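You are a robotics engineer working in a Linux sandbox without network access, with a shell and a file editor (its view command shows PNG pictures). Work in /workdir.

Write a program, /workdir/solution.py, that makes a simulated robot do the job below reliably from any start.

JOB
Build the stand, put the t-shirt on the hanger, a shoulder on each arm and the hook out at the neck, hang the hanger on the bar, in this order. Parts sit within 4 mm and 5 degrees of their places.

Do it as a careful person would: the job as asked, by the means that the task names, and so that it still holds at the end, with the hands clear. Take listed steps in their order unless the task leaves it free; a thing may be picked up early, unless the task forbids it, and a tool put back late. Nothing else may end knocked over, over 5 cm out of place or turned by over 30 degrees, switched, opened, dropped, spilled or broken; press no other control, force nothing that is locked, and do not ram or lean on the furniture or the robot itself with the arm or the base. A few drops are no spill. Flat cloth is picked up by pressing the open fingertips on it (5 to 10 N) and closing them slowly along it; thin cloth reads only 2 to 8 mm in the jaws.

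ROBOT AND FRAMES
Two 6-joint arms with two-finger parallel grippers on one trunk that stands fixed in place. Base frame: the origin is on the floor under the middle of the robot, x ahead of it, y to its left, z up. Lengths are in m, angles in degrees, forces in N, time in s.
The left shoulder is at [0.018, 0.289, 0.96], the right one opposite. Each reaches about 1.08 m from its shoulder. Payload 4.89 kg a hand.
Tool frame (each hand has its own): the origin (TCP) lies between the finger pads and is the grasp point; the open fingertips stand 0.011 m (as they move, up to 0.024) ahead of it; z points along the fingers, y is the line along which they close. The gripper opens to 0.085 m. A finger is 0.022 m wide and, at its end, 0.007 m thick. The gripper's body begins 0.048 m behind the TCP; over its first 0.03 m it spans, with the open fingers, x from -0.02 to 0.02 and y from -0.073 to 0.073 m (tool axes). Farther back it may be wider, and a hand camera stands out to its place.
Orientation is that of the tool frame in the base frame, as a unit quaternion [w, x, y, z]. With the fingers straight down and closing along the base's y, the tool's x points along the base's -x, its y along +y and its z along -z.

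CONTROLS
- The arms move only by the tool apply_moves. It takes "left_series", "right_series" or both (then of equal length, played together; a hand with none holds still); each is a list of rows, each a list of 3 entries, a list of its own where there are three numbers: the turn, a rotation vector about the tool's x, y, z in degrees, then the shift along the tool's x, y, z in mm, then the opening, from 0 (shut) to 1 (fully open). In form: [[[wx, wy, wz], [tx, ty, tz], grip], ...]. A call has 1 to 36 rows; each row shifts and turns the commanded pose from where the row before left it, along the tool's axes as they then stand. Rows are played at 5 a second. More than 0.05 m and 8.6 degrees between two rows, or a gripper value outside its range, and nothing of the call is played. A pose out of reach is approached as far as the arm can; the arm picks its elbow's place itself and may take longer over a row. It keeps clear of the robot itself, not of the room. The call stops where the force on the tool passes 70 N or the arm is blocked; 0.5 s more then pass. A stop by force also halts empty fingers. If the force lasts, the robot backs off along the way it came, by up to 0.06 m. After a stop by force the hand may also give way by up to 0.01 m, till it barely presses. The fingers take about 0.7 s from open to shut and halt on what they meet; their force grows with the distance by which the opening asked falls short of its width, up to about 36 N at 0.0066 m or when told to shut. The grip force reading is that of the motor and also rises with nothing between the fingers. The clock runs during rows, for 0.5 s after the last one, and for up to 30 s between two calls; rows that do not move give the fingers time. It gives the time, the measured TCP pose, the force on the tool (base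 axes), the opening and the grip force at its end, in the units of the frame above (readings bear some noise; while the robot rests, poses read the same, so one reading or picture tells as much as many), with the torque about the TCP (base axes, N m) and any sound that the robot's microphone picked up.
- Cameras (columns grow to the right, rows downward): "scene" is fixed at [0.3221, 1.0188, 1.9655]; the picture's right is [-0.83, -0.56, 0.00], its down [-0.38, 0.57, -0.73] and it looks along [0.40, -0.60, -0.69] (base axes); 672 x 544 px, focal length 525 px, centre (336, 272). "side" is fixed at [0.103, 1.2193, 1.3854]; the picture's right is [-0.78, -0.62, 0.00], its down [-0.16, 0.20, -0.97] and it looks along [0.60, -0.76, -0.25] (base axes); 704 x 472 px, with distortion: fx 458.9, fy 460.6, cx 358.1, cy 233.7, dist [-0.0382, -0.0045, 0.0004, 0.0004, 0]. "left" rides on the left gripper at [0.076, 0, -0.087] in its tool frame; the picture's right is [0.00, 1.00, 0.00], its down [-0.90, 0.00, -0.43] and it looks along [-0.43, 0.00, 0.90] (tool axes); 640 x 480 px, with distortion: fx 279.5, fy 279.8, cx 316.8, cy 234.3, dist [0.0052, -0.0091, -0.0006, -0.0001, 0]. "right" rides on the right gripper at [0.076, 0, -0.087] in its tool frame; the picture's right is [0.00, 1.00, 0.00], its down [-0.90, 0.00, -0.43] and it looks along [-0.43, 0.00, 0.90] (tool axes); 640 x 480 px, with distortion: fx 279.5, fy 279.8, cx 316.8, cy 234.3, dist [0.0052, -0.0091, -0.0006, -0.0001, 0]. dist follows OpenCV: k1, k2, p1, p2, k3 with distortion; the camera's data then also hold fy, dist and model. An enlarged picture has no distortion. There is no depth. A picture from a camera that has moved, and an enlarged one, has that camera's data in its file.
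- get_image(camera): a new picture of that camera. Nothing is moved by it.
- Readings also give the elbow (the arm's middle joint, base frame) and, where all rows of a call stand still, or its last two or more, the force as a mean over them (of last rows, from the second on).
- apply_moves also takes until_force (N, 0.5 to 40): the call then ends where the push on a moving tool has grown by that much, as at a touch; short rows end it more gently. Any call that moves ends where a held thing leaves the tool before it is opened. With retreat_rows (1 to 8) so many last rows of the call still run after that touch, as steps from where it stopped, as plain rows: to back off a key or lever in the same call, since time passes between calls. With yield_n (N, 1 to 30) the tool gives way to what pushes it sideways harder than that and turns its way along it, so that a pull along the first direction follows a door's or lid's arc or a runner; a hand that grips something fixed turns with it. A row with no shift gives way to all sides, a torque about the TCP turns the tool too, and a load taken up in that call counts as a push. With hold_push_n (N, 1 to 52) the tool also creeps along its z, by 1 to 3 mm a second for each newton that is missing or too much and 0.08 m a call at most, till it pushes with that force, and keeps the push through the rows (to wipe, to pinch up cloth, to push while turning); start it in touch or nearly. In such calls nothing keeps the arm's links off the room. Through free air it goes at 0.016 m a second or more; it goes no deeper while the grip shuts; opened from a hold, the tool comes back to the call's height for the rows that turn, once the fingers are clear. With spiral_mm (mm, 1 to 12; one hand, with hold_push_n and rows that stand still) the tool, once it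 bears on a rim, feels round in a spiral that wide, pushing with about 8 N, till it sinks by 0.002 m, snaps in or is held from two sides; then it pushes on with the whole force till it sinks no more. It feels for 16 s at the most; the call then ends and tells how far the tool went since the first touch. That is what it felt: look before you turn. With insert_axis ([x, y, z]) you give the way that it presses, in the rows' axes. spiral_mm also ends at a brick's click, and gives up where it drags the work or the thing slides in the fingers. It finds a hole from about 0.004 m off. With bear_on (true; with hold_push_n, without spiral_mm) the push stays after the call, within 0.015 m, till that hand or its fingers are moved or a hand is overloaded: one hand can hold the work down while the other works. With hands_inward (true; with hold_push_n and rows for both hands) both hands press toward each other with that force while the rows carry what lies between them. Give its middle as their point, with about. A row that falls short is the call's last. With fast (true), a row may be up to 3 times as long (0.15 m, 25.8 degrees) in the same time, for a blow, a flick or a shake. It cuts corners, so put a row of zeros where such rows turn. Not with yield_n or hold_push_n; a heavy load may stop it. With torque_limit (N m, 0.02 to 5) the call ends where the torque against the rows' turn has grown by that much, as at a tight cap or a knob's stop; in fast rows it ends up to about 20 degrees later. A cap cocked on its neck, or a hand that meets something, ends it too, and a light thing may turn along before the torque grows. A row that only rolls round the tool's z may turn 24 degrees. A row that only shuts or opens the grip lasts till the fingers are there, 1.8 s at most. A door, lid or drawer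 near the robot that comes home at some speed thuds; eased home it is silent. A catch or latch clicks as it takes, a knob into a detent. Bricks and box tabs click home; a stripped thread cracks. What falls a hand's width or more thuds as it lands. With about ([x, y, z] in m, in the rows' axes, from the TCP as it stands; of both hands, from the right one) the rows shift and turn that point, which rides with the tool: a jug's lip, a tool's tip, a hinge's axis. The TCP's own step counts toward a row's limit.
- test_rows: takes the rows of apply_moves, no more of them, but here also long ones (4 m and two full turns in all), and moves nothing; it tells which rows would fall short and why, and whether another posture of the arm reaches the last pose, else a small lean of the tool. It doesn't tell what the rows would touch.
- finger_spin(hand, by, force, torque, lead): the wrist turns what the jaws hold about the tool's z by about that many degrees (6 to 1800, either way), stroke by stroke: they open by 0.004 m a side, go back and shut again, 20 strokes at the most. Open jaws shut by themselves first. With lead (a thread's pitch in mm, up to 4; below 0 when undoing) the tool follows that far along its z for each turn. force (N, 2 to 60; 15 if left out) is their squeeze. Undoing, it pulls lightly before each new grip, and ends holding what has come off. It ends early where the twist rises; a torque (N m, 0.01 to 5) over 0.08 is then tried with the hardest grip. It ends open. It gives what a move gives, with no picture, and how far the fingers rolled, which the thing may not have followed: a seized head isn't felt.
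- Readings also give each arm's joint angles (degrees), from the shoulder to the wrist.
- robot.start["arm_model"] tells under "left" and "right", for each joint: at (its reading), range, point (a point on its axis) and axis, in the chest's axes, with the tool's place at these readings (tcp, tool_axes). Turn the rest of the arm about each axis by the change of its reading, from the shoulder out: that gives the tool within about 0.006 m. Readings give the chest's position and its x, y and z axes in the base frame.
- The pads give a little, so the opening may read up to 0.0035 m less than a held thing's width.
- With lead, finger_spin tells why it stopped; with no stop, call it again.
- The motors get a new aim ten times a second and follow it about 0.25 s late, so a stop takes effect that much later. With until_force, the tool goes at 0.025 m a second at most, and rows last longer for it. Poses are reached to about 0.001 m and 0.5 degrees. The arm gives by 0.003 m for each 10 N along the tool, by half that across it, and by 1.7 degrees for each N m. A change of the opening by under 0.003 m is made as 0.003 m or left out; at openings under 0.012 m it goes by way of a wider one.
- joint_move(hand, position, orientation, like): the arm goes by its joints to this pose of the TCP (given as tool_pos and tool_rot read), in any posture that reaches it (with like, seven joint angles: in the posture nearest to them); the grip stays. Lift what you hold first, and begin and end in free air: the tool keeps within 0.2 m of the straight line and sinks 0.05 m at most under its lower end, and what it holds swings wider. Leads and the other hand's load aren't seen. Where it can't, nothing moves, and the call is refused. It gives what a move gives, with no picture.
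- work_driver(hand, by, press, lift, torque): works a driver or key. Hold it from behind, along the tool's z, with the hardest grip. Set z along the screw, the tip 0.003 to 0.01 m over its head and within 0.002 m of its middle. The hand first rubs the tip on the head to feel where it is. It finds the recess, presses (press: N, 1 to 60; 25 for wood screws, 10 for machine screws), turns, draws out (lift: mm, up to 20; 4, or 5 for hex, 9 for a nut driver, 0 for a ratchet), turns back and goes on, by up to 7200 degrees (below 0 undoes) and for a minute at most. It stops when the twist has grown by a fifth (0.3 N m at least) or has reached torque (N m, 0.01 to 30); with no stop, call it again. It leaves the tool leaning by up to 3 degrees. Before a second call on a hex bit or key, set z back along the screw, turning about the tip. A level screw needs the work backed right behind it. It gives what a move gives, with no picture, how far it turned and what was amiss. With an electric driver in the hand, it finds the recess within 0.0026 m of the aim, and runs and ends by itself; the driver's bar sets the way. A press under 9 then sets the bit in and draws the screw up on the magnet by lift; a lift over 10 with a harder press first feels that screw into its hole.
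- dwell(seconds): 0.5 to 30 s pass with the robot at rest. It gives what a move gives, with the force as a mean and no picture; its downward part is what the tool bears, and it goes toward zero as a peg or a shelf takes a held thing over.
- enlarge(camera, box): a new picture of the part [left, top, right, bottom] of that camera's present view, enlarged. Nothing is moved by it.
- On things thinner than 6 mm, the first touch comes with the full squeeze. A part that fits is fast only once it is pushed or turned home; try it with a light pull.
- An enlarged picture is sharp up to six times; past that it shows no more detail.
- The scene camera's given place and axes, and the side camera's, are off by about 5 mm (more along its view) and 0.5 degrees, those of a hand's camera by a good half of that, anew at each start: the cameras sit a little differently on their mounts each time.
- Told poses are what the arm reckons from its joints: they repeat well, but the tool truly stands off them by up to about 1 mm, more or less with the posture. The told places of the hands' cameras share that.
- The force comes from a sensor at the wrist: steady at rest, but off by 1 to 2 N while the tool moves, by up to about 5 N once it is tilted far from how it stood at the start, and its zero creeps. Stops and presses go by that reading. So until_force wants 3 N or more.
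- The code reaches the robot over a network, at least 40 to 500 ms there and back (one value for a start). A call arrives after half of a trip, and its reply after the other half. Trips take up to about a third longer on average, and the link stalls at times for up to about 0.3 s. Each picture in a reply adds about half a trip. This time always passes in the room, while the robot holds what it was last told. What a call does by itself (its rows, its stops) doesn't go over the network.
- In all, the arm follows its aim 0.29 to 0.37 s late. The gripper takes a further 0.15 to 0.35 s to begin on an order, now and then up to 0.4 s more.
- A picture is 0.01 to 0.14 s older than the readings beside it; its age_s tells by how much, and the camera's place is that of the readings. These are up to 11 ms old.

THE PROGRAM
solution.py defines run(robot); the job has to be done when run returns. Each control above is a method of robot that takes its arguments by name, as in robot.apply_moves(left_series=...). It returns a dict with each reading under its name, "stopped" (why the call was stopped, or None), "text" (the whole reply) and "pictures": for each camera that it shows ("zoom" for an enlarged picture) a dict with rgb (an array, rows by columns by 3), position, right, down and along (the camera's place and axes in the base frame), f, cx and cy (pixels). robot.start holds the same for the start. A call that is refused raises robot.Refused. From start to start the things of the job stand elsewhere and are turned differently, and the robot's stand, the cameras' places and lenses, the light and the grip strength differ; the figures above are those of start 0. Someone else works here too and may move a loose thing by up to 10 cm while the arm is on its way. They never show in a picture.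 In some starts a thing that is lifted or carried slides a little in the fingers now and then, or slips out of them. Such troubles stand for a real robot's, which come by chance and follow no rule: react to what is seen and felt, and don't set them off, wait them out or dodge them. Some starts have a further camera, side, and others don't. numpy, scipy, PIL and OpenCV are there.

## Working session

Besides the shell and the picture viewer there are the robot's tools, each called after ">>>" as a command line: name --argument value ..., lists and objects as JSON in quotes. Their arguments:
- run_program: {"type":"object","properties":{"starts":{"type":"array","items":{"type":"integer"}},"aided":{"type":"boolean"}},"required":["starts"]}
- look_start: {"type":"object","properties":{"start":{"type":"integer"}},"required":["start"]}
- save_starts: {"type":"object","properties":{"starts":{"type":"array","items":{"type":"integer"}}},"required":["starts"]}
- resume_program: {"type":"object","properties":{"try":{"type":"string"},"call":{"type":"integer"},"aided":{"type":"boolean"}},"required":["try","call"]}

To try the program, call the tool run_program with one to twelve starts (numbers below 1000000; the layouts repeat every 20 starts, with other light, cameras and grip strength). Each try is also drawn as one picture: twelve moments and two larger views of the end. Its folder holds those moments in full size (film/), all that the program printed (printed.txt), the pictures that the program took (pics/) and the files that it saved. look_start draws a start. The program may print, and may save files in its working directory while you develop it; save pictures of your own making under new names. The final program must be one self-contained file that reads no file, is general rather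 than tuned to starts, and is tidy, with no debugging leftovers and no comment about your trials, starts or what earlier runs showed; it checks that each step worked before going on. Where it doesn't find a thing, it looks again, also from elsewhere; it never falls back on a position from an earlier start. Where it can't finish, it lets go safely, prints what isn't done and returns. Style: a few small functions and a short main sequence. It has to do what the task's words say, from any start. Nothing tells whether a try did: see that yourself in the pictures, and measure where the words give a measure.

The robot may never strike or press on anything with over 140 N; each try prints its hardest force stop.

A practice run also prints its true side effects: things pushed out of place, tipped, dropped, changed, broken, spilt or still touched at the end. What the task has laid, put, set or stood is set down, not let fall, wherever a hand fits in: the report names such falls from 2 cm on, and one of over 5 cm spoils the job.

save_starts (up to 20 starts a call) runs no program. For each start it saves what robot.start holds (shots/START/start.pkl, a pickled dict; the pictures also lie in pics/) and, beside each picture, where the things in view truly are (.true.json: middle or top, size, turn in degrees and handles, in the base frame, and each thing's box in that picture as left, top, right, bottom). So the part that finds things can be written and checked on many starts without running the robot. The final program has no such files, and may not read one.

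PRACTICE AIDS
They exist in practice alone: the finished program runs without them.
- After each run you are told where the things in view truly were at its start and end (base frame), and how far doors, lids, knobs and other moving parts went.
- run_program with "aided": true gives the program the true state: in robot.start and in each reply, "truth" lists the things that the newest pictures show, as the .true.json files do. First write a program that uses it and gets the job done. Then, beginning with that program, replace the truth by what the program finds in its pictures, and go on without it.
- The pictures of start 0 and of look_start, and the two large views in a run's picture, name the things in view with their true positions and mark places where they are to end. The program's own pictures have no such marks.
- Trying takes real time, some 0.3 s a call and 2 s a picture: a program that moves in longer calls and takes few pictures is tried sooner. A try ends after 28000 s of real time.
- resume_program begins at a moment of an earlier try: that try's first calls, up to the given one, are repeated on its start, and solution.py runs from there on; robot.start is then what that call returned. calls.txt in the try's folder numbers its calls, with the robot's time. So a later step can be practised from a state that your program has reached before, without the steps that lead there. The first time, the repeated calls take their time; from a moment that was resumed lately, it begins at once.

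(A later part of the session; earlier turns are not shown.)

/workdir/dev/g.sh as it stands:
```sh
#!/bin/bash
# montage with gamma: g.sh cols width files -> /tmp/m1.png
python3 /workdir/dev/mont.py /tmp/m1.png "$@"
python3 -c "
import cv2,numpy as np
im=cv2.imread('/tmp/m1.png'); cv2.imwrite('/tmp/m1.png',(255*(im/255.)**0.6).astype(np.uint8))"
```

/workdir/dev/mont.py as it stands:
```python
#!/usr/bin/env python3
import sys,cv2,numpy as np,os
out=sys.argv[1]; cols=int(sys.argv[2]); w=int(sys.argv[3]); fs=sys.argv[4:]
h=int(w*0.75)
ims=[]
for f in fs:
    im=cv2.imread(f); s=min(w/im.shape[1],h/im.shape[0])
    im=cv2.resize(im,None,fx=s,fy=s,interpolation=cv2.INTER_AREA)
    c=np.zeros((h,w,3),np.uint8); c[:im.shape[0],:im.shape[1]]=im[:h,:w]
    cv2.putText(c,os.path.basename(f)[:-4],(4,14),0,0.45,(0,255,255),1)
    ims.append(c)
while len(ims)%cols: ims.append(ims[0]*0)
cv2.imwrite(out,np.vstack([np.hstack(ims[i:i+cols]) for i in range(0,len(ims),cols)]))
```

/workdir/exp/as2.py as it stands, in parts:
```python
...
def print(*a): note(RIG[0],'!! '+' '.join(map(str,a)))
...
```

```bash
cd /workdir && cat exp/common.py exp/sh12.py
```

```text
import time
def shirt(rig):
    return [t for t in rig.now['truth'] if t['name']=='t-shirt'][0]
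def stamp(rig,msg=''):
    print(f"[{time.strftime('%H:%M:%S')} t={rig.now['clock']}] {msg} gaps {rig.gap('left')} {rig.gap('right')} F {rig.force('left')} {rig.force('right')}", flush=True)
def tell(rig):
    s=shirt(rig); print('   own',s['own_corners'],'neck',s['neck'],'open',s['lies_open'],'c',s['centre'], flush=True)
def save(name,pic):
    im=pic['rgb']
    if pic['down'][2]>0.2: im=im[::-1,::-1]
    cv2.imwrite(name+'.png',np.ascontiguousarray(im[...,::-1]))
def pinch(rig,hand,p,yaw,lean=0,opening=0.5):
    T=tool([p[0],p[1],0.85],yaw,lean)
    rig.go(hand,[T,shifted(T,-0.095*Z)],grips={hand:opening})
    s=rig.go(hand,shifted(T,-0.125*Z),step=0.005,options=dict(until_force=4))
    stamp(rig,f'touch {s} {rig.pose(hand)[:3,3]}')
    s=rig.play({hand:[rig.pose(hand)]*4},{hand:[opening*.6,opening*.3,0,0]},hold_push_n=6)
    stamp(rig,f'pinch {s} {rig.pose(hand)[:3,3]}')
def layout(rig):
    b=[t for t in rig.robot.start['truth'] if t['name']=='rail base'][0]['centre']
    L=[(.857,.092),(.846,-.191),(.882,-.073),(.856,.036),(.903,.053),(.908,-.017),(.947,-.068),(.906,-.087),(.899,-.039),(.915,-.058),(.913,-.038),(.901,-.022),(.888,.003),(.927,-.067),(.897,.083),(.926,-.033),(.915,.01),(.91,-.022),(.916,-.052),(.939,-.061)]
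    return int(np.argmin(np.linalg.norm(np.array(L)-b[:2],axis=1)))
FAST=dict(step=0.048,swing=8.5)
def mv(rig,**a):
    goals={h:a[h] for h in HANDS if h in a}
    for h,g in goals.items():
        at=rig.pose(h)
        for T in (g if isinstance(g,list) else [g]):
            for s in np.linspace(0.1,1,10):
                q=joints_for(h,blend(at,T,s))
                if slack(q)<0: raise Failed(f'{h} no reach {q} {T[:3,3]}')
            at=T
    a={**FAST,**a}
    s=rig.move(**a)
    if s: raise Failed(s)
    for h,g in goals.items():
        T=g[-1] if isinstance(g,list) else g
        e=np.linalg.norm(rig.pose(h)[:3,3]-T[:3,3])
        if e>0.01: raise Failed(f'{h} short by {e} '+rig.now['text'][:300])
def eye(cam_at,target,roll=0,up=12):
    """tool pose whose camera sits at cam_at and has target `up` degrees off tool z toward the fingers"""
    d=unit(np.array(target)-cam_at)
    T=tool([0,0,0],yaw_of(d),90+np.degrees(np.arcsin(d[2]))-up)
    T[:3,3]=np.array(cam_at)-T[:3,:3]@LENS
    return T
def take_sleeve(rig):
    sh=[t for t in rig.robot.start['truth'] if t['name']=='t-shirt'][0]
    p=np.array(sh['corners'][0])
    T=tool([p[0],p[1],0.85],-45)
    mv(rig,left=[T,shifted(T,-0.106*Z)],grips={'left':0.6})
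    rig.jaws('left',0,1)
    stamp(rig,'closed')
    return p
def truth(rig,name): return [t for t in rig.now['truth'] if t['name']==name]
def hanger_frame(t):
    u=heading(t['yaw']); v=heading(t['yaw']+90)
    return frame([t['centre'][0],t['centre'][1],0.7425],np.column_stack([u,v,Z]))
GR=aim([0.017,0.060,0],[-0.567,-0.824,0],[-0.824,0.567,0])
def fetch_hanger(rig,GR=GR,vh=-115):
    H=hanger_frame([t for t in rig.robot.start['truth'] if t['name']=='hanger'][0])
    for lean in (10,15,20,25,30,35):
        z=np.array([0,np.sin(np.radians(lean)),-np.cos(np.radians(lean))])
        GL=aim(np.array([0,-0.0975,0])-0.008*z,z,X)
        if min(slack(joints_for('left',shifted(H@GL,dz*Z))) for dz in (0,0.08))>8: break
    T=H@GL
    mv(rig,left=[shifted(T,[-0.1,0,0.15]),shifted(T,0.05*Z)],grips={'left':0.35})
    mv(rig,left=T,step=0.02)
    rig.jaws('left',0,1); stamp(rig,f'hanger gripped lean {lean}')
    mv(rig,left=[shifted(T,0.05*Z),shifted(T,[-0.15,-0.05,0.25])])
    H2=frame([0.62,0.08,1.12],np.column_stack([heading(vh-90),heading(vh),Z]))
    TR=H2@GR
    back=shifted(TR,-0.08*TR[:3,2])
    mv(rig,left=H2@GL,right=back,grips={'right':0.5})
    mv(rig,right=TR,step=0.02)
    save('handover',rig.picture('right'))
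    rig.jaws('right',0,1); stamp(rig,'right gripped')
    rig.jaws('left',0.4,1)
    mv(rig,left=shifted(rig.pose('left'),-0.1*rig.pose('left')[:3,2]))
    rig.picture('right'); print(truth(rig,'hanger'),H2[:3,3])
def hanger_at(point,uv,f,tilt):
    a=np.radians(tilt); F=heading(f)
    u=Z*np.cos(a)-F*np.sin(a); v=-F*np.cos(a)-Z*np.sin(a)
    return frame(np.array(point)-uv[0]*u-uv[1]*v,np.column_stack([u,v,np.cross(u,v)]))
TIP=(-0.184,-0.080); APEX=(0,0.013)
def stem_grasp(H):
    for lean in range(0,70,2):
        z=np.array([0,np.sin(np.radians(lean)),-np.cos(np.radians(lean))])
        G=aim(np.array([0,0.025,0])-0.006*z,z,-Y)
        if min(slack(joints_for('left',shifted(H@G,dz*Z))) for dz in (0,0.05))>3: return G
def hang_pose(point,uv,phi,e=Y):
    """hanger frame: -u tip toward e at phi=0, down at 90; point uv at `point`"""
    a=np.radians(phi); u=-e*np.cos(a)+Z*np.sin(a); v=Z*np.cos(a)+e*np.sin(a)
    return frame(np.array(point)-uv[0]*u-uv[1]*v,np.column_stack([u,v,np.cross(u,v)]))
def dark_hole(pic):
    im=cv2.GaussianBlur(pic['rgb'].astype(np.float32),(0,0),1.2); r,g,b=im[...,0],im[...,1],im[...,2]
    cloth=(r>1.3*g+1)&(b>0.8*g)&(r<170)
    level=np.median(r[cloth])
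    lab,n=ndimage.label(ndimage.binary_opening(cloth&(r<0.35*level),iterations=2))
    if not n: return None
    k=1+np.argmax(ndimage.sum(lab>0,lab,range(1,n+1))); return lab==k
def meet(lines):
    A=sum(np.eye(3)-np.outer(d,d) for p,d in lines); b=sum((np.eye(3)-np.outer(d,d))@p for p,d in lines)
    return np.linalg.solve(A,b)
def look_down(cam_at,target,yaw):
    """tool pose with the camera at cam_at, its axis through target; picture's up toward heading yaw"""
    d=unit(np.array(target)-cam_at); r=unit(np.cross(d,-heading(yaw))); dn=np.cross(d,r)
    R=np.column_stack([-0.903*dn-0.43*d,r,-0.43*dn+0.903*d]); u,_,vt=np.linalg.svd(R); R=u@vt
    return frame(np.array(cam_at)-R@LENS,R)
EDGE=[.464,.468,.568,.528,.52,.524,.568,.552,.528,.572,.508,.528,.536,.56,.524,.524,.512,.524,.512,.57]
def clear_table(rig,edge,y0):
    for t in rig.robot.start['truth']:
        c=np.array(t['centre'])
        if t['name'] in ('tube joiner','side hook','post head','end knob') and abs(c[1]-y0)<0.36 and c[1]<shirt(rig)['centre'][1]-0.14:
            h='left' if c[1]>0 else 'right'
            yaw=wrap(t['yaw'],180) if t['name']=='side hook' else 0
            T=tool([c[0],c[1],0.85],yaw)
            rig.go(h,T,grips={h:0.55},**FAST); rig.go(h,shifted(T,-0.104*Z),step=0.03); rig.jaws(h,0,1)
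            rig.go(h,[T,tool([edge-0.07,c[1],0.85],0)],**FAST); rig.jaws(h,0.6,1)
            rig.go(h,tool([0.55,0.3*SIDE[h],1.0]),**FAST)
def flat_hanger(point,uv,a):
    u,v=heading(a),heading(a+90)
    return frame(np.array(point)-uv[0]*u-uv[1]*v,np.column_stack([u,v,Z]))
def at(H,u,v,n=0): return H[:3,3]+H[:3,:3]@[u,v,n]
def spin(T,degrees,parts=1):
    return [frame(T[:3,3],turn(Z,degrees*(k+1)/parts)@T[:3,:3]) for k in range(parts)]
NOSE=np.array([-0.166,-0.080]); TIP1=(0.184,-0.080)
def ring_way(rho):
    way=[[(-0.06,-0.126,45),(-0.11,-0.122,28)],[(-0.155,-0.080-rho+0.002,5)]]
    for d in (-25,-50,-75,-100):
        m=heading(d+90)[:2]; p=NOSE-rho*m-0.005*heading(d)[:2]
        way.append([(p[0],p[1],max(d,-90))])
    way.append([(-0.19,-0.035,-90),(-0.15,-0.012,-90)]); way.append([(-0.085,0.02,-75)])
    return way
def run(robot):
    rig=Rig(robot)
    n=layout(rig)
    #          kind az slide depth  a      b     rho
    kind,az,slide,deep,pa,pb,rho={
      0:('A',-90,0.035,0.010,0,-45,0.042), 11:('A',-90,0.035,0.010,-30,-20,0.047), 14:('A',-80,0.05,0.008,-15,-45,0.042), 15:('A',-90,0.02,0.012,-30,-45,0.047),
      16:('A',-80,0.04,0.006,-15,-10,0.040), 1:('A',-70,0.045,0.008,-30,-45,0.047), 3:('A',-100,0.035,0.008,0,-20,0.042),
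      13:('T',-90,0.035,0.010,0.06,0.745,0.042), 18:('T',-80,0.02,0.010,0.075,0.75,0.047), 10:('T',-90,0.045,0.008,0.075,0.755,0.042),
      5:('T',-80,0.03,0.010,0.05,0.743,0.047), 12:('T',-70,0.035,0.008,0.09,0.76,0.042)}[n]
    log=open('log.txt','w')
    def note(m):
        s=shirt(rig); log.write(f"t={rig.now['clock']} {m} gaps {rig.gap('left')} {rig.gap('right')} F {rig.force('left')} {rig.force('right')} T {rig.now['left_torque']} neck {s['neck']} {[(t['yaw'],t['tilt']) for t in truth(rig,'hanger')]}\n"); log.flush()
    base=truth(rig,'rail base')[0]['centre']; edge=EDGE[n]; y0=base[1]+0.01
    H0=hanger_frame(truth(rig,'hanger')[0]); p=np.array(shirt(rig)['corners'][0])
    if kind=='T': clear_table(rig,edge,y0)
    C=np.array([0.63,0.24,1.40]); F=heading(45); L=heading(135); roll=-150-(az+90)+180
    N=np.array([0.62,0.18,1.10]); T=tool([p[0],p[1],0.85],135)
    mv(rig,left=[tool([0.6,0.4,1.05],67),T],right=[tool([0.55,-0.1,1.15],30,45),tool(N-0.15*F,45,90)],grips={'left':0.6,'right':1})
    mv(rig,left=shifted(T,-0.106*Z)); rig.jaws('left',0,1)
    mv(rig,left=[shifted(T,0.15*Z),tool(C+[0,0.12,0],45,8),tool(C,-20,15,roll)],rest=6)
    rig.picture('right')
    d=wrap(az-yaw_of(np.array(shirt(rig)['neck'])-C-[0.002,0.008,0])); roll-=d
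    mv(rig,left=tool(C,-20,15,roll),swing=4,rest=5)
    save('a',rig.picture('right')); note(f'a roll {roll}')
    N=np.array(shirt(rig)['neck']); along=unit(-0.45*L-0.89*Z); out=np.cross(along,F); out*=np.sign(out@-L)
    G=N+deep*F
    mv(rig,right=[tool(G-0.09*F,45,90,-25),tool(G-0.05*F,45,90,-25)],grips={'right':0.27}); save('b',rig.picture('right'))
    G2=G+slide*along+0.012*out-0.1*slide*F
    mv(rig,right=[tool(G,45,90,-25),tool(G+0.012*out,45,90,-25),tool(G2,45,90,-25)],step=0.015); save('c',rig.picture('right'))
    rig.jaws('right',0,1); save('d',rig.picture('right')); note('grasp')
    if rig.gap('right')<0.0007: return
    span=np.linalg.norm(C-G2)-0.012
    GH=stem_grasp(H0); TH=H0@GH
    def fetch():
        mv(rig,left=[shifted(TH,[-0.12,0,0.2]),shifted(TH,0.05*Z)],grips={'left':0.35})
        mv(rig,left=TH,step=0.025); rig.jaws('left',0,1)
    def snap(name,M,size=0.6):
        save(name,rig.picture('right')); save(name+'l',rig.picture('left')); save(name+'s',zoom_on(rig,'scene',M,size))
        if 'side' in robot.start['pictures'] and kind=='A': save(name+'t',zoom_on(rig,'side',M,size))
        note(name)
    def both(TL,TR,**a):
        s=rig.move(left=TL,right=TR,**a)
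        log.write(f"   {s} off L {rig.pose('left')[:3,3]-TL[-1][:3,3]} R {rig.pose('right')[:3,3]-TR[-1][:3,3]}\n")
        return s
    if kind=='A':
        P=np.array([0.47,-0.04,1.26]); TR=tool(P,45,pa,90)
        mv(rig,left=[tool([0.68,0.26,1.33],-20,15,roll),tool(P+0.26*F+0.03*L-0.1*Z,-20,15,0)],right=[tool([0.54,0.05,1.17],45,50,30),tool(P,45,15,90)])
        rig.jaws('left',0.6,1)
        mv(rig,left=tool([0.72,0.35,1.2],-10,10),right=TR)
        fetch()
        FLIP=np.diag([-1.0,1,-1,1])
        def hanger(point,uv,al):
            u=F*np.cos(np.radians(al))+Z*np.sin(np.radians(al)); v=-F*np.sin(np.radians(al))+Z*np.cos(np.radians(al))
            return frame(np.array(point)-uv[0]*u-uv[1]*v,np.column_stack([u,v,np.cross(u,v)]))@FLIP@GH
        zt=TR[:3,2]; m=np.cross(zt,L); m*=np.sign(m@F)
        al=-155+pa*0.5; dd=-90+pa-al
        def nose(y,z): return hanger(P+y*m+z*zt,(0.166,-0.080),al)
        mv(rig,left=[shifted(TH,0.05*Z),tool([0.78,0.4,1.05],-20,45,-60),nose(0.12,0.04)])
        M=P+0.08*F-0.1*Z
        mv(rig,left=nose(0.036,0.016),step=0.03); snap('e',M)
        mv(rig,left=[nose(0.031,0.032),nose(0.02,0.045),nose(0,0.051)],step=0.01); snap('f',M)
        vb=-0.0975-0.006-0.024*np.sin(np.radians(dd))-0.009*np.cos(np.radians(dd))
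        mv(rig,left=[hanger(P,(0.12,vb),al),hanger(P,(0.07,vb),al)],step=0.02); snap('g',M)
        mv(rig,left=hanger(P,(-0.01,vb),al),step=0.02); snap('h',M)
        way=ring_way(rho); als=[-100,-75,pb-10,pb-5,pb,pb*0.6,pb*0.3,0]; was=al
        for k,(st,a1) in enumerate(zip(way,als)):
            TL,TRs=[],[]
            for i,(u,v,d) in enumerate(st):
                a=was+(a1-was)*(i+1)/len(st); TL.append(hanger(P,(u,v),a)); TRs.append(tool(P,45,90+a+d,90))
            was=a1
            s=both(TL,TRs,step=0.015,swing=7,rest=1); snap(f'i{k}',M)
            if s or rig.gap('right')<0.0007: return
            if k==2 and np.linalg.norm(rig.force('right'))<8: return
        rig.jaws('right',0.4,1)
        mv(rig,right=[shifted(rig.pose('right'),0.06*Z),tool([0.45,-0.28,1.3],45,40),tool([0.78,-0.25,1.15],95,60)],left=[shifted(rig.pose('left'),[0.01,0.02,0.0]),tool([0.58,0.15,1.35],-35,90),tool([0.58,0.2,1.35],-20,90)],rest=3)
        snap('z',np.array([0.58,0.2,1.15]),0.9)
        return
    de=-25; S,A=heading(de),heading(de+90); h,zh=pa,pb
    sk=0.10; wide=np.sqrt(span**2-sk**2)-0.01
    Q=np.array([edge+0.06,0.02,0.72]); top=min(base[0]-0.11-Q[0],0.2)
    def lay(s,z,f):
        R=Q+s*S+(z+0.024)*Z
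        return tool(Q+(s+sk*f)*S+wide*A+(0.024+max(z-sk*(1-f),0.03))*Z,-50,30,30-60*f),tool(R,de+90,20)
    W=[lay(top-0.03,0.52,0),lay(top+0.01,0.36,0),lay(top,top+0.06,0),lay(top/2,top/2+h+0.02,0.4),lay(0,h,1)]
    mv(rig,left=[tool([0.68,0.3,1.33],-30,20,roll),W[0][0]],right=[tool([0.64,0.05,1.17],60,55,-10),W[0][1]],rest=3)
    save('es',zoom_on(rig,'scene',Q+[0.1,0.1,0.3],0.9))
    mv(rig,left=[q[0] for q in W[1:]],right=[q[1] for q in W[1:]],step=0.03)
    rig.jaws('left',0.6,1)
    mv(rig,left=[shifted(W[-1][0],[-0.01,0.04,0.06]),tool([0.7,0.42,1.0],0)])
    fetch()
    def flat(s,l,a,z=zh): return flat_hanger(Q+s*S+l*A+(z-0.72)*Z,TIP1,de+a)
    M=Q+0.04*S+0.06*A+0.03*Z
    start=flat(-0.06,0.03,30)@GH
    mv(rig,left=[shifted(TH,0.05*Z),tool([0.7,0.4,0.95],50),shifted(start,[-0.02,0.08,0.08]),start]); snap('e',M)
    mv(rig,left=[flat(0.03,0.045,30)@GH,flat(0.085,0.09,45)@GH],step=0.02); snap('f',M)
    H3,H4=flat(0.105,0.17,62),flat(0.12,0.26,75); up=0.72+h+0.024-zh
    mv(rig,left=H3@GH,right=tool(at(H3,0.03,-0.115,up*0.85),de+90,25),step=0.02); snap('g',M)
    mv(rig,left=H4@GH,right=tool(at(H4,-0.06,-0.125,0.04),de+90,30),step=0.02); snap('h',M)
    H=flat(0.14,0.26,75,0.81)
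    for k,st in enumerate(ring_way(rho)):
        TRs=[tool(at(H,u,v,-0.004+0.02*(d==45)+0.025*(k>5)),min(75,de+75+d),55 if k<7 else 35) for u,v,d in st]
        s=both([H@GH]*len(st),TRs,step=0.015,swing=7,rest=1); snap(f'i{k}',M)
        if s or rig.gap('right')<0.0007: return
        if k==2 and np.linalg.norm(rig.force('right'))<8: return
    rig.jaws('right',0.4,1); T=rig.pose('left')
    mv(rig,right=[shifted(rig.pose('right'),[-0.02,-0.03,0.08]),tool([edge+0.02,y0-0.25,1.0],50,25)]); snap('y',M)
    mv(rig,left=[shifted(T,0.15*Z),tool([0.6,0.22,1.15],90,30),tool([0.6,0.22,1.3],30,70),tool([0.6,0.2,1.35],-20,90)],right=[tool([0.5,-0.25,1.0],50,45)]*2+[tool([0.6,-0.25,1.15],70,60),tool([0.78,-0.25,1.15],95,60)],rest=3)
    snap('z',np.array([0.58,0.2,1.15]),0.9)
```

```bash
cd /workdir; ls runs | grep -E "^0(09|10|11)"; ls runs/010_start*/ | head -40; cat runs/010_start*/solution.py | sed -n '/^def run/,$p' | head -50
```

```text
009_start15
009_start18
010_start0
010_start11
010_start13
010_start15
010_start18
011_start0
011_start11
011_start13
011_start14
011_start15
011_start16
011_start18
runs/010_start0/:
a.png
al.png
as.png
b.png
bl.png
bs.png
c.png
calls.txt
cl.png
cs.png
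d.png
dl.png
ds.png
e.png
el.png
es.png
f1.png
f1l.png
f1s.png
f2.png
f2l.png
f2s.png
f3.png
f3l.png
f3s.png
f4.png
f4l.png
f4s.png
f5.png
f5l.png
f5s.png
film.png
handover.png
printed.txt
solution.py

runs/010_start11/:
a.png
al.png
def run(robot):
    rig=Rig(robot)
    n=layout(rig)
    roll,side,tilt={15:(-135,0.004,35),18:(-150,0.003,35),13:(-150,0.003,50),0:(-135,0.006,50),11:(-165,0.002,40)}[n]
    stamp(rig,f'layout {n}')
    fetch_hanger(rig)
    C=np.array([0.63,0.24,1.40]); f=45; F=heading(f); roll+=7
    N=C+[0,0,-0.31]-0.04*F
    mv(rig,left=tool([0.6,0.45,1.05],-45),right=hanger_at(N-0.14*F+0.05*Z,TIP,f,tilt)@GR)
    p=take_sleeve(rig)
    mv(rig,left=[tool([p[0],p[1],1.0],-45),tool(C+[0,0.12,0],-20,15,roll/2),tool(C,-20,15,roll)],rest=4)
    def snap(name):
        save(name,rig.picture('right')); save(name+'s',zoom_on(rig,'scene',N,0.6)); save(name+'l',rig.picture('left')); stamp(rig,name); tell(rig)
    snap('a')
    N=np.array(shirt(rig)['neck'])+side*heading(f+90)+0.01*Z
    mv(rig,right=hanger_at(N-0.03*F+0.01*Z,TIP,f,tilt)@GR,step=0.03)
    snap('b')
    mv(rig,right=hanger_at(N+0.025*F-0.025*Z,TIP,f,tilt)@GR,step=0.015)
    snap('c')
    mv(rig,right=hanger_at(N+0.08*F-0.11*Z,TIP,f,35)@GR,step=0.02)
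    snap('d')
    A=np.array([C[0],C[1],N[2]-0.075])-0.02*F
    mv(rig,right=hanger_at(A,APEX,f,32)@GR,step=0.025,rest=2)
    snap('e')
    for k in range(1,7):
        mv(rig,right=hanger_at(A-0.025*k*Z,APEX,f,30)@GR,step=0.0125,rest=2)
        snap(f'f{k}')
        if rig.gap('left')<0.001: break
import numpy as np
import cv2
from scipy import ndimage, optimize
from scipy.spatial.transform import Rotation

HANDS = ('left', 'right')
OTHER = {'left': 'right', 'right': 'left'}
SIDE = {'left': 1, 'right': -1}
X, Y, Z = np.eye(3)
SPAN = 0.085


class Failed(Exception):
    """A step did not work."""


def unit(v):
    return np.asarray(v, float) / np.linalg.norm(v)


def turn(axis, degrees):
    return Rotation.from_rotvec(unit(axis) * np.radians(degrees)).as_matrix()
```

```bash
cd /workdir && dev/g.sh 5 380 runs/010_start0/{a,b,c,d,e}.png runs/010_start0/{a,b,c,d,e}s.png runs/010_start18/{a,b,c,d,e}.png runs/010_start18/{a,b,c,d,e}s.png; grep -h " f[0-9] \| e " runs/010_start*/printed.txt | cut -c12-130 | head -12
```

```text
=42.4] e gaps 0.0021 0.0049 F [-0.1 -0.1 -0.4] [ 0.1 -1.2  1.8]
=44.2] f1 gaps 0.0021 0.0049 F [-0.3  0.  -0.2] [ 0.2 -1.6  0.9]
=46.0] f2 gaps 0.0021 0.0049 F [-0.2  0.  -0.3] [-0.5 -1.6  1.3]
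=48.0] f3 gaps 0.0021 0.0049 F [-0.4 -0.2 -0.5] [ 0.9 -1.   1.7]
=49.7] f4 gaps 0.0021 0.0049 F [-0.3  0.  -0.5] [ 0.3 -1.4  1.3]
=51.8] f5 gaps 0.0021 0.0049 F [-0.4 -0.2 -0.3] [ 0.3 -1.5  1.8]
=50.2] e gaps 0.0018 0.0049 F [ 0.1  0.2 -0.4] [-3.7 -0.4 -0.6]
=53.1] f1 gaps 0.0018 0.0049 F [-0.1  0.6 -0.9] [-3.3 -0.3 -0.3]
=56.2] f2 gaps 0.0018 0.0049 F [ 0.   0.4 -0.8] [-3.5  0.   0. ]
=59.2] f3 gaps 0.0018 0.0049 F [ 0.1  0.2 -1.7] [-3.1 -0.6  0.7]
=62.3] f4 gaps 0.0018 0.0049 F [ 0.   0.2 -3.3] [-3.2 -0.2  2.3]
=65.3] f5 gaps 0.0018 0.0049 F [ 0.1  0.3 -5.5] [-2.7  0.2  4.7]
```

View /tmp/m1.png

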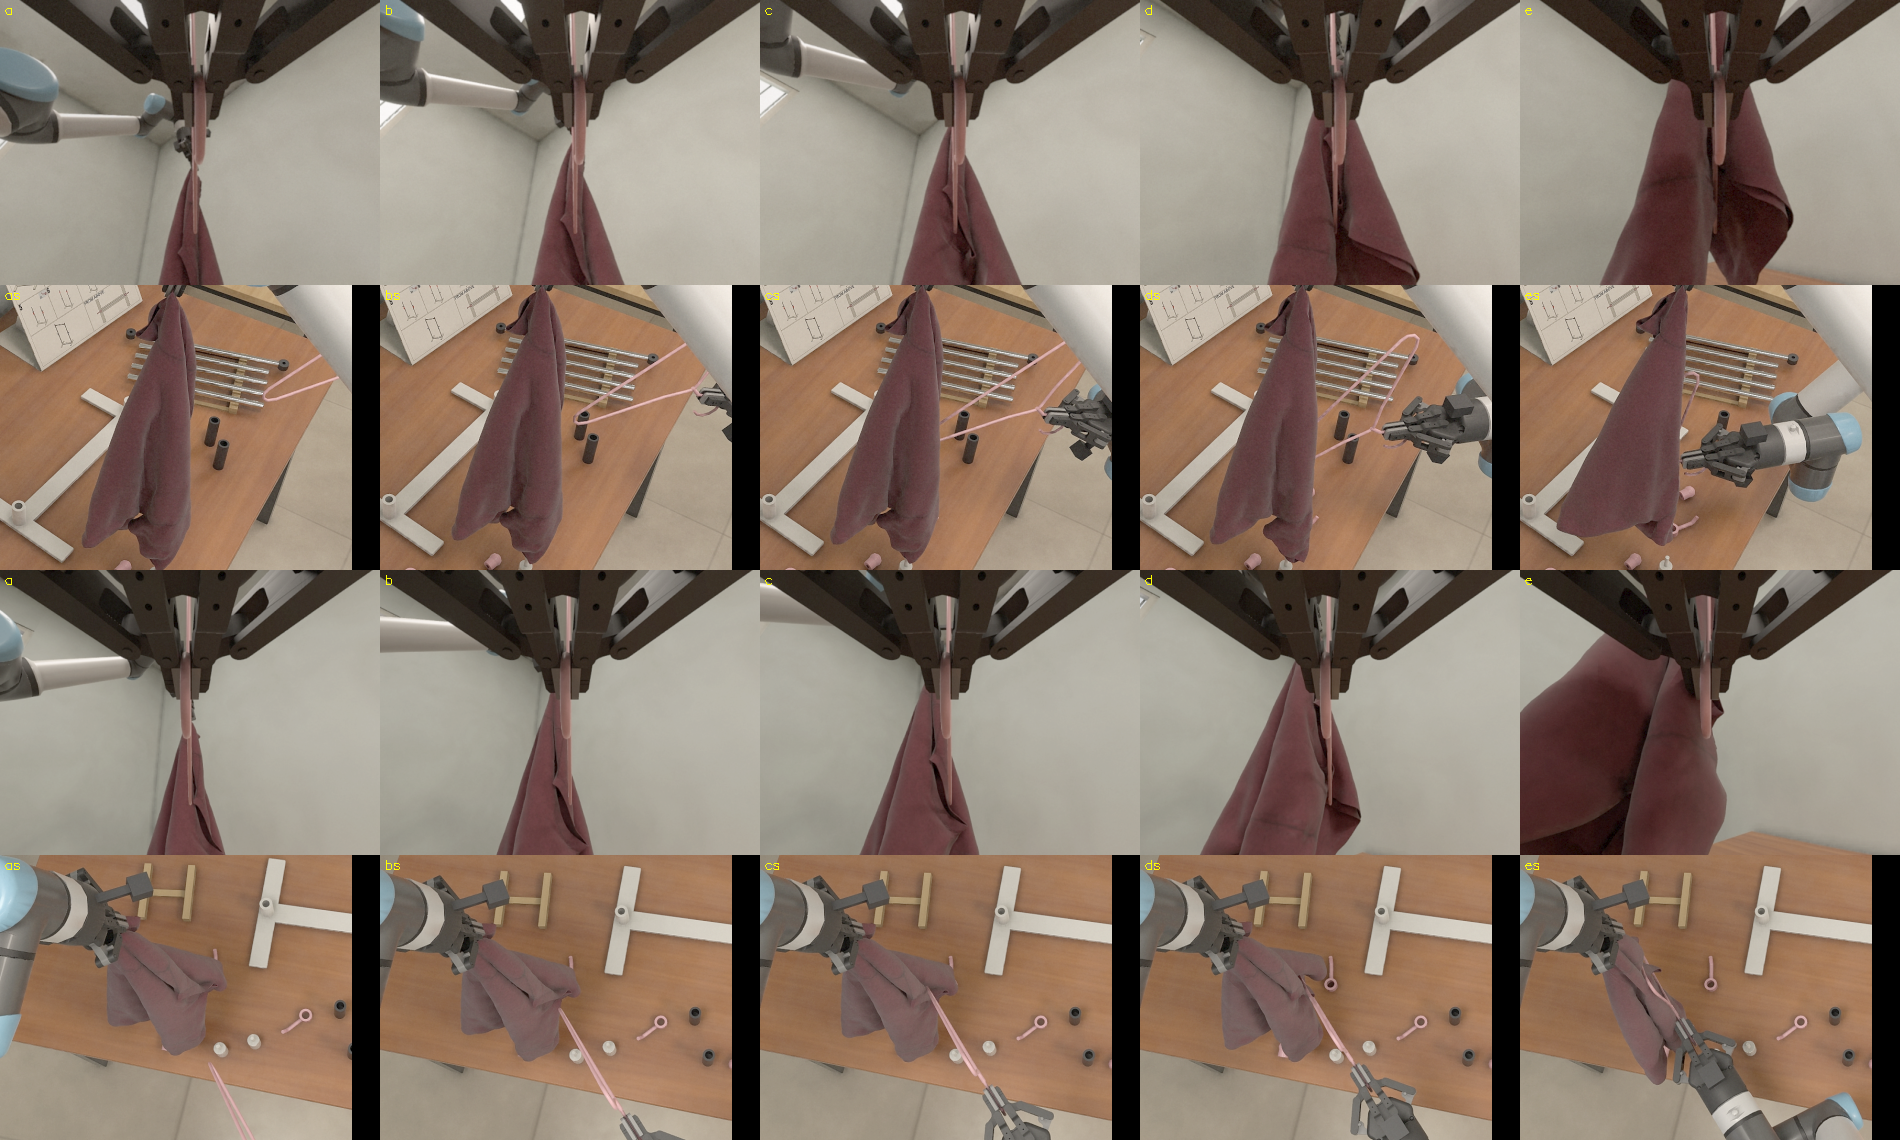

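```bash
cd /workdir && for s in 0 11 13 15 18; do echo $s $(grep -h " f[5-6] " runs/010_start$s/printed.txt | cut -c20-130 | tail -1); done; dev/g.sh 4 470 runs/017_start{0,18,13,15}/b.png runs/017_start{0,18,13,15}/c.png runs/010_start11/{d,e,f5,f5s}.png
```

```text
0 5 gaps 0.0021 0.0049 F [-0.4 -0.2 -0.3] [ 0.3 -1.5 1.8]
11 6 gaps 0.0018 0.0049 F [ 0.3 -0.2 -9.6] [-2.6 0.3 8.1]
13 6 gaps 0.0016 0.0048 F [-0.5 -1.8 -0.7] [-1.7 -0.1 0.1]
15 5 gaps 0.0021 0.0048 F [ 0.1 0.2 -0.2] [1.7 1.1 2.5]
18 6 gaps 0.0015 0.0048 F [ 0.2 -0.2 -1.5] [-1.8 3.3 0.4]
```

View /tmp/m1.png

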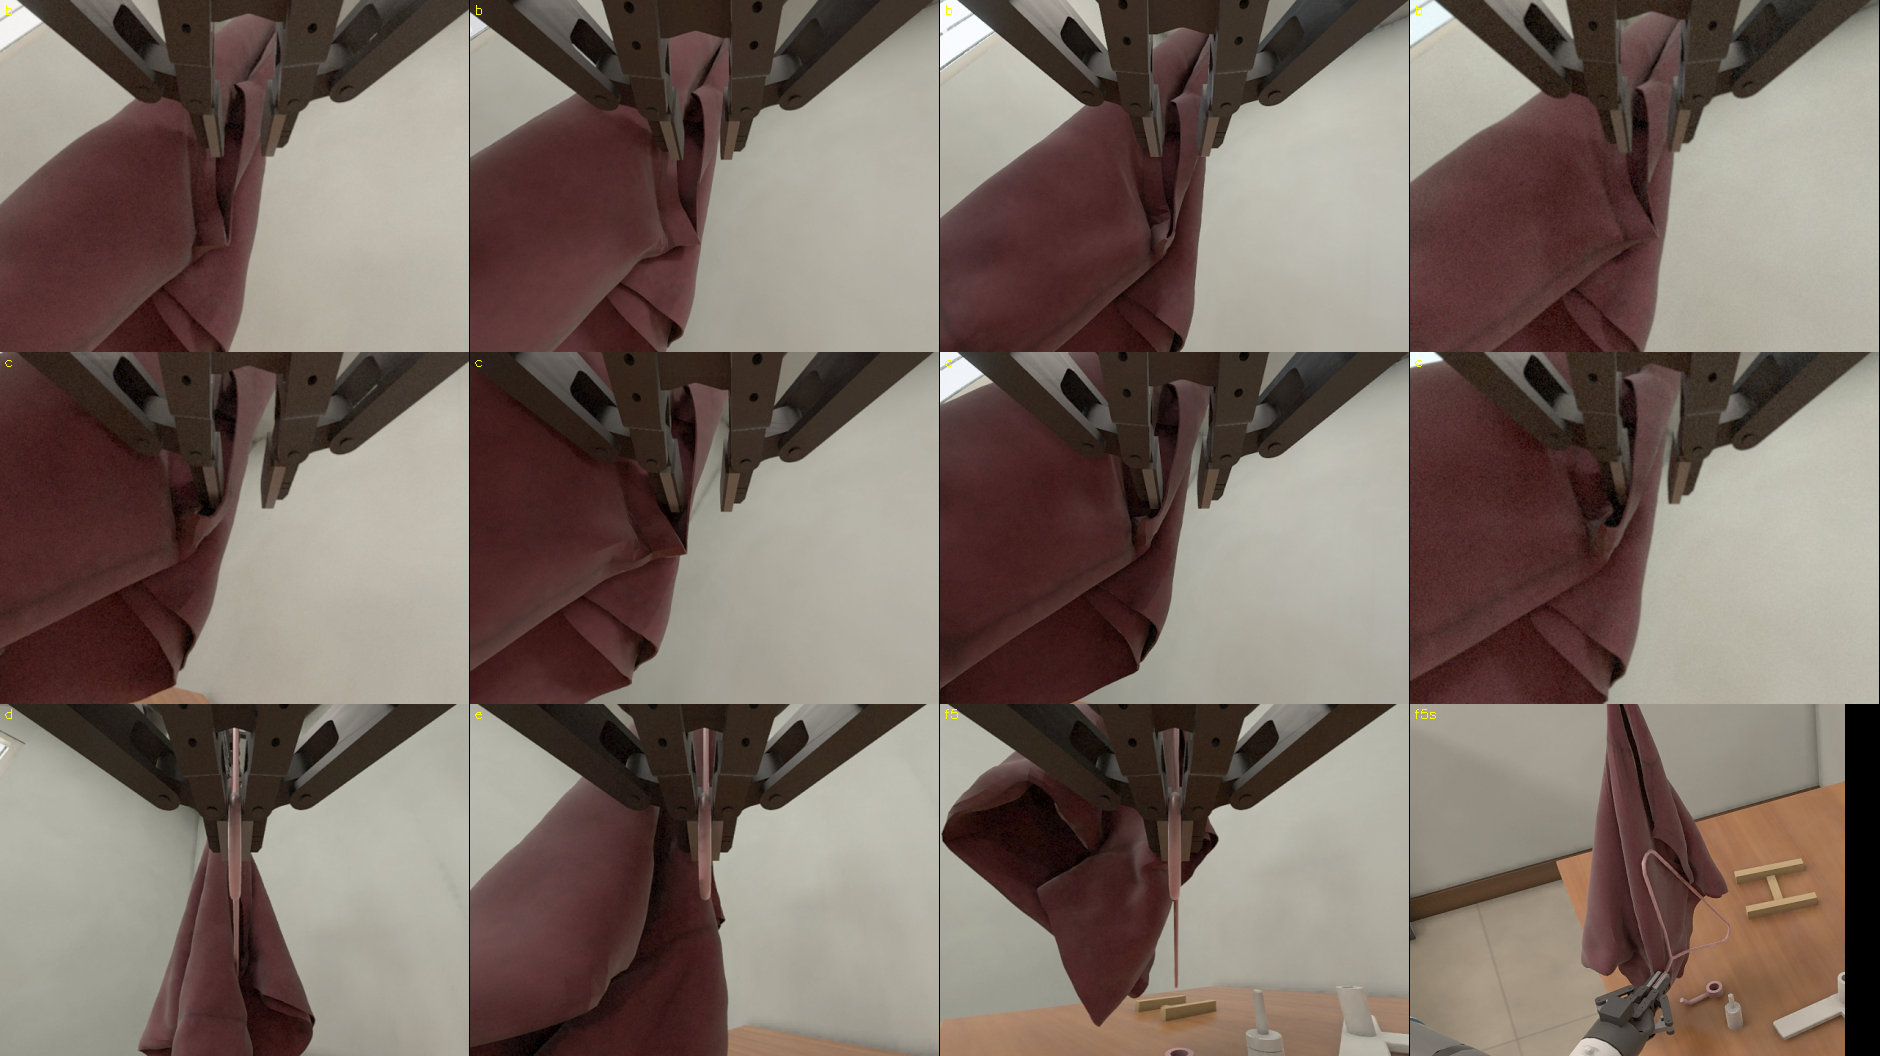

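```bash
cd /workdir && cut -c1-200 runs/017_start18/log.txt | grep -v "off L" | sed 's/neck \[[^]]*\]//' | tail -13; ls runs/017_start18 | tr '\n' ' '; dev/g.sh 4 470 runs/017_start18/{el,hl,i2l,i4l,i2,i4,i4s,z}.png
```

```text
t=139.8 f gaps 0.0063 0.0015 F [-5.3  1.7 -1.6] [ 4.2 -1.6  1. ] T [-0.05, -0.54, -0.31]  [(24.0, 90)]
t=142.4 g gaps 0.0063 0.0015 F [-4.1  0.4 -3.9] [ 2.8 -0.5  3.5] T [0.23, -0.23, -0.27]  [(41.0, 89)]
t=144.9 h gaps 0.0063 0.0015 F [ 0.  -1.5  0.3] [-1.   1.2 -0.1] T [0.0, -0.05, -0.12]  [(54.0, 90)]
t=148.7 i0 gaps 0.0063 0.0015 F [-0.3 -2.8 -1. ] [-0.5  2.7  1.3] T [0.0, -0.02, -0.14]  [(53.0, 88)]
t=151.6 i1 gaps 0.0063 0.0015 F [  0.3 -11.3  -1.3] [-1.1 13.4  1. ] T [-0.1, 0.05, -0.22]  [(51.0, 87)]
t=154.5 i2 gaps 0.0063 0.0021 F [ -1.3 -29.3  -1.6] [ 0.1 31.5 -0.5] T [-0.2, 0.05, -0.36]  [(50.0, 87)]
t=157.3 i3 gaps 0.0069 0.0021 F [ -4.3 -38.6  -2.1] [ 3.6 40.8 -0.1] T [-0.21, 0.09, -0.49]  [(49.0, 87)]
t=160.3 i4 gaps 0.0069 0.0021 F [ -8.7 -44.8  -2.6] [ 7.7 47.9  0.2] T [-0.18, 0.05, -0.56]  [(49.0, 87)]
t=162.9 i5 gaps 0.0069 0.0021 F [-11.5 -43.4  -2.9] [10.7 46.4  0.1] T [-0.16, 0.11, -0.57]  [(50.0, 86)]
t=166.5 i6 gaps 0.0069 0.0015 F [-1.4 -2.7 -0.2] [-0.2  5.5 -2.2] T [0.05, -0.06, -0.05]  [(51.0, 86)]
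t=169.5 i7 gaps 0.0069 0.0015 F [ 0.1  1.1 -0.8] [-0.6  1.2 -1.5] T [-0.05, 0.02, -0.01]  [(51.0, 87)]
t=175.2 y gaps 0.0069 0.0336 F [-0.2 -0.7 -0.5] [ 0.   0.2 -0.3] T [0.14, 0.0, -0.02]  [(51.0, 87)]
t=183.0 z gaps 0.0063 0.0336 F [ 0.6 -1.8 -3.6] [-0.9 -0.3  2.4] T [-0.06, -0.38, 0.12]  [(-114.0, 3)]
a.png b.png c.png calls.txt d.png e.png el.png es.png f.png film film.png fl.png fs.png g.png gl.png gs.png h.png hl.png hs.png i0.png i0l.png i0s.png i1.png i1l.png i1s.png i2.png i2l.png i2s.png i3.png i3l.png i3s.png i4.png i4l.png i4s.png i5.png i5l.png i5s.png i6.png i6l.png i6s.png i7.png i7l.png i7s.png log.txt pics printed.txt solution.py y.png yl.png ys.png z.png zl.png zs.png 
```

View /tmp/m1.png

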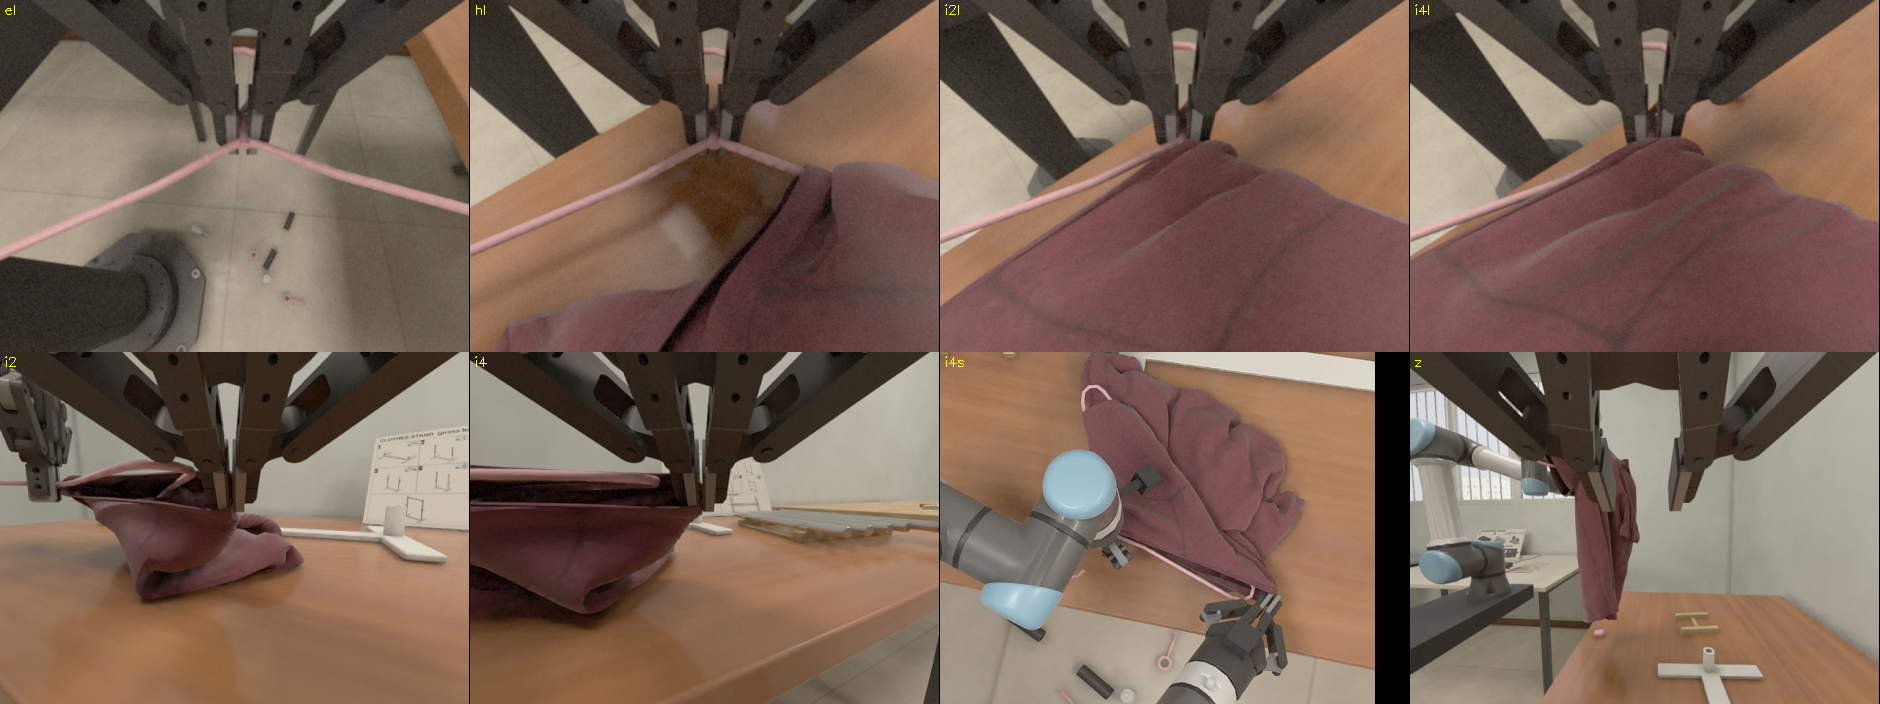

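```bash
cd /workdir && for d in runs/017_start*; do echo $d $(head -1 $d/log.txt | sed 's/F \[.*neck/neck/; s/\[(.*//'); done; python3 - <<'E'
import pickle,numpy as np
for n in range(20):
    s=pickle.load(open(f'/workdir/shots/{n}/start.pkl','rb')); p=s['pictures']['scene']; print(n,np.round(p['position'],2),round(np.degrees(np.arctan2(p['along'][1],p['along'][0]))),'side' in s['pictures'],end='; ')
E
dev/g.sh 6 310 runs/017_start*/a.png
```

```text
runs/017_start0 t=17.8 a roll 19.2157021324374 gaps 0.0021 0.0851 neck [0.63, 0.187, 1.084]
runs/017_start1 t=19.1 a roll -5.544397166673662 gaps 0.002 0.0852 neck [0.662, 0.18, 1.086]
runs/017_start10 t=122.0 a roll 34.69868051729944 gaps 0.002 0.0853 neck [0.623, 0.18, 1.086]
runs/017_start11 t=20.1 a roll 29.131948550254435 gaps 0.0021 0.0851 neck [0.626, 0.183, 1.083]
runs/017_start12 t=126.3 a roll 5.478638165418374 gaps 0.0019 0.0851 neck [0.651, 0.183, 1.084]
runs/017_start13 t=108.0 a roll 27.510447078000823 gaps 0.0016 0.0853 neck [0.63, 0.182, 1.084]
runs/017_start14 t=19.2 a roll 18.13010235415598 gaps 0.002 0.0851 neck [0.641, 0.193, 1.081]
runs/017_start15 t=18.0 a roll 17.471192290848478 gaps 0.0021 0.0852 neck [0.63, 0.177, 1.085]
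runs/017_start16 t=21.1 a roll 7.436229788535002 gaps 0.0019 0.0853 neck [0.639, 0.183, 1.084]
runs/017_start18 t=105.2 a roll 36.95217893122896 gaps 0.0021 0.0852 neck [0.653, 0.19, 1.082]
runs/017_start3 t=18.6 a roll 29.550452389207408 gaps 0.0019 0.0852 neck [0.617, 0.19, 1.083]
runs/017_start5 t=116.8 a roll 3.7459672560835315 gaps 0.002 0.0853 neck [0.633, 0.174, 1.084]
0 [0.32 1.02 1.97] -56 True; 1 [-0.07 -1.19  2.13] 46 True; 2 [0.29 0.99 1.78] -56 True; 3 [0.18 0.85 2.04] -46 True; 4 [0.51 0.85 2.17] -59 True; 5 [ 0.36 -0.07  2.33] 11 True; 6 [ 0.4  -0.17  2.3 ] 20 True; 7 [0.39 1.01 2.28] -62 True; 8 [0.52 0.3  2.34] -36 True; 9 [0.37 1.01 1.79] -60 True; 10 [ 0.41 -0.42  2.33] 43 True; 11 [ 0.46 -0.84  1.95] 65 True; 12 [ 0.33 -0.18  2.34] 14 True; 13 [ 0.3  -0.06  2.31] 5 True; 14 [0.33 1.05 1.92] -56 True; 15 [0.3  0.87 1.92] -54 True; 16 [ 0.36 -0.6   2.19] 48 True; 17 [0.35 0.86 2.05] -53 True; 18 [ 0.38 -0.09  2.32] 11 True; 19 [0.17 1.09 2.11] -54 True; 
```

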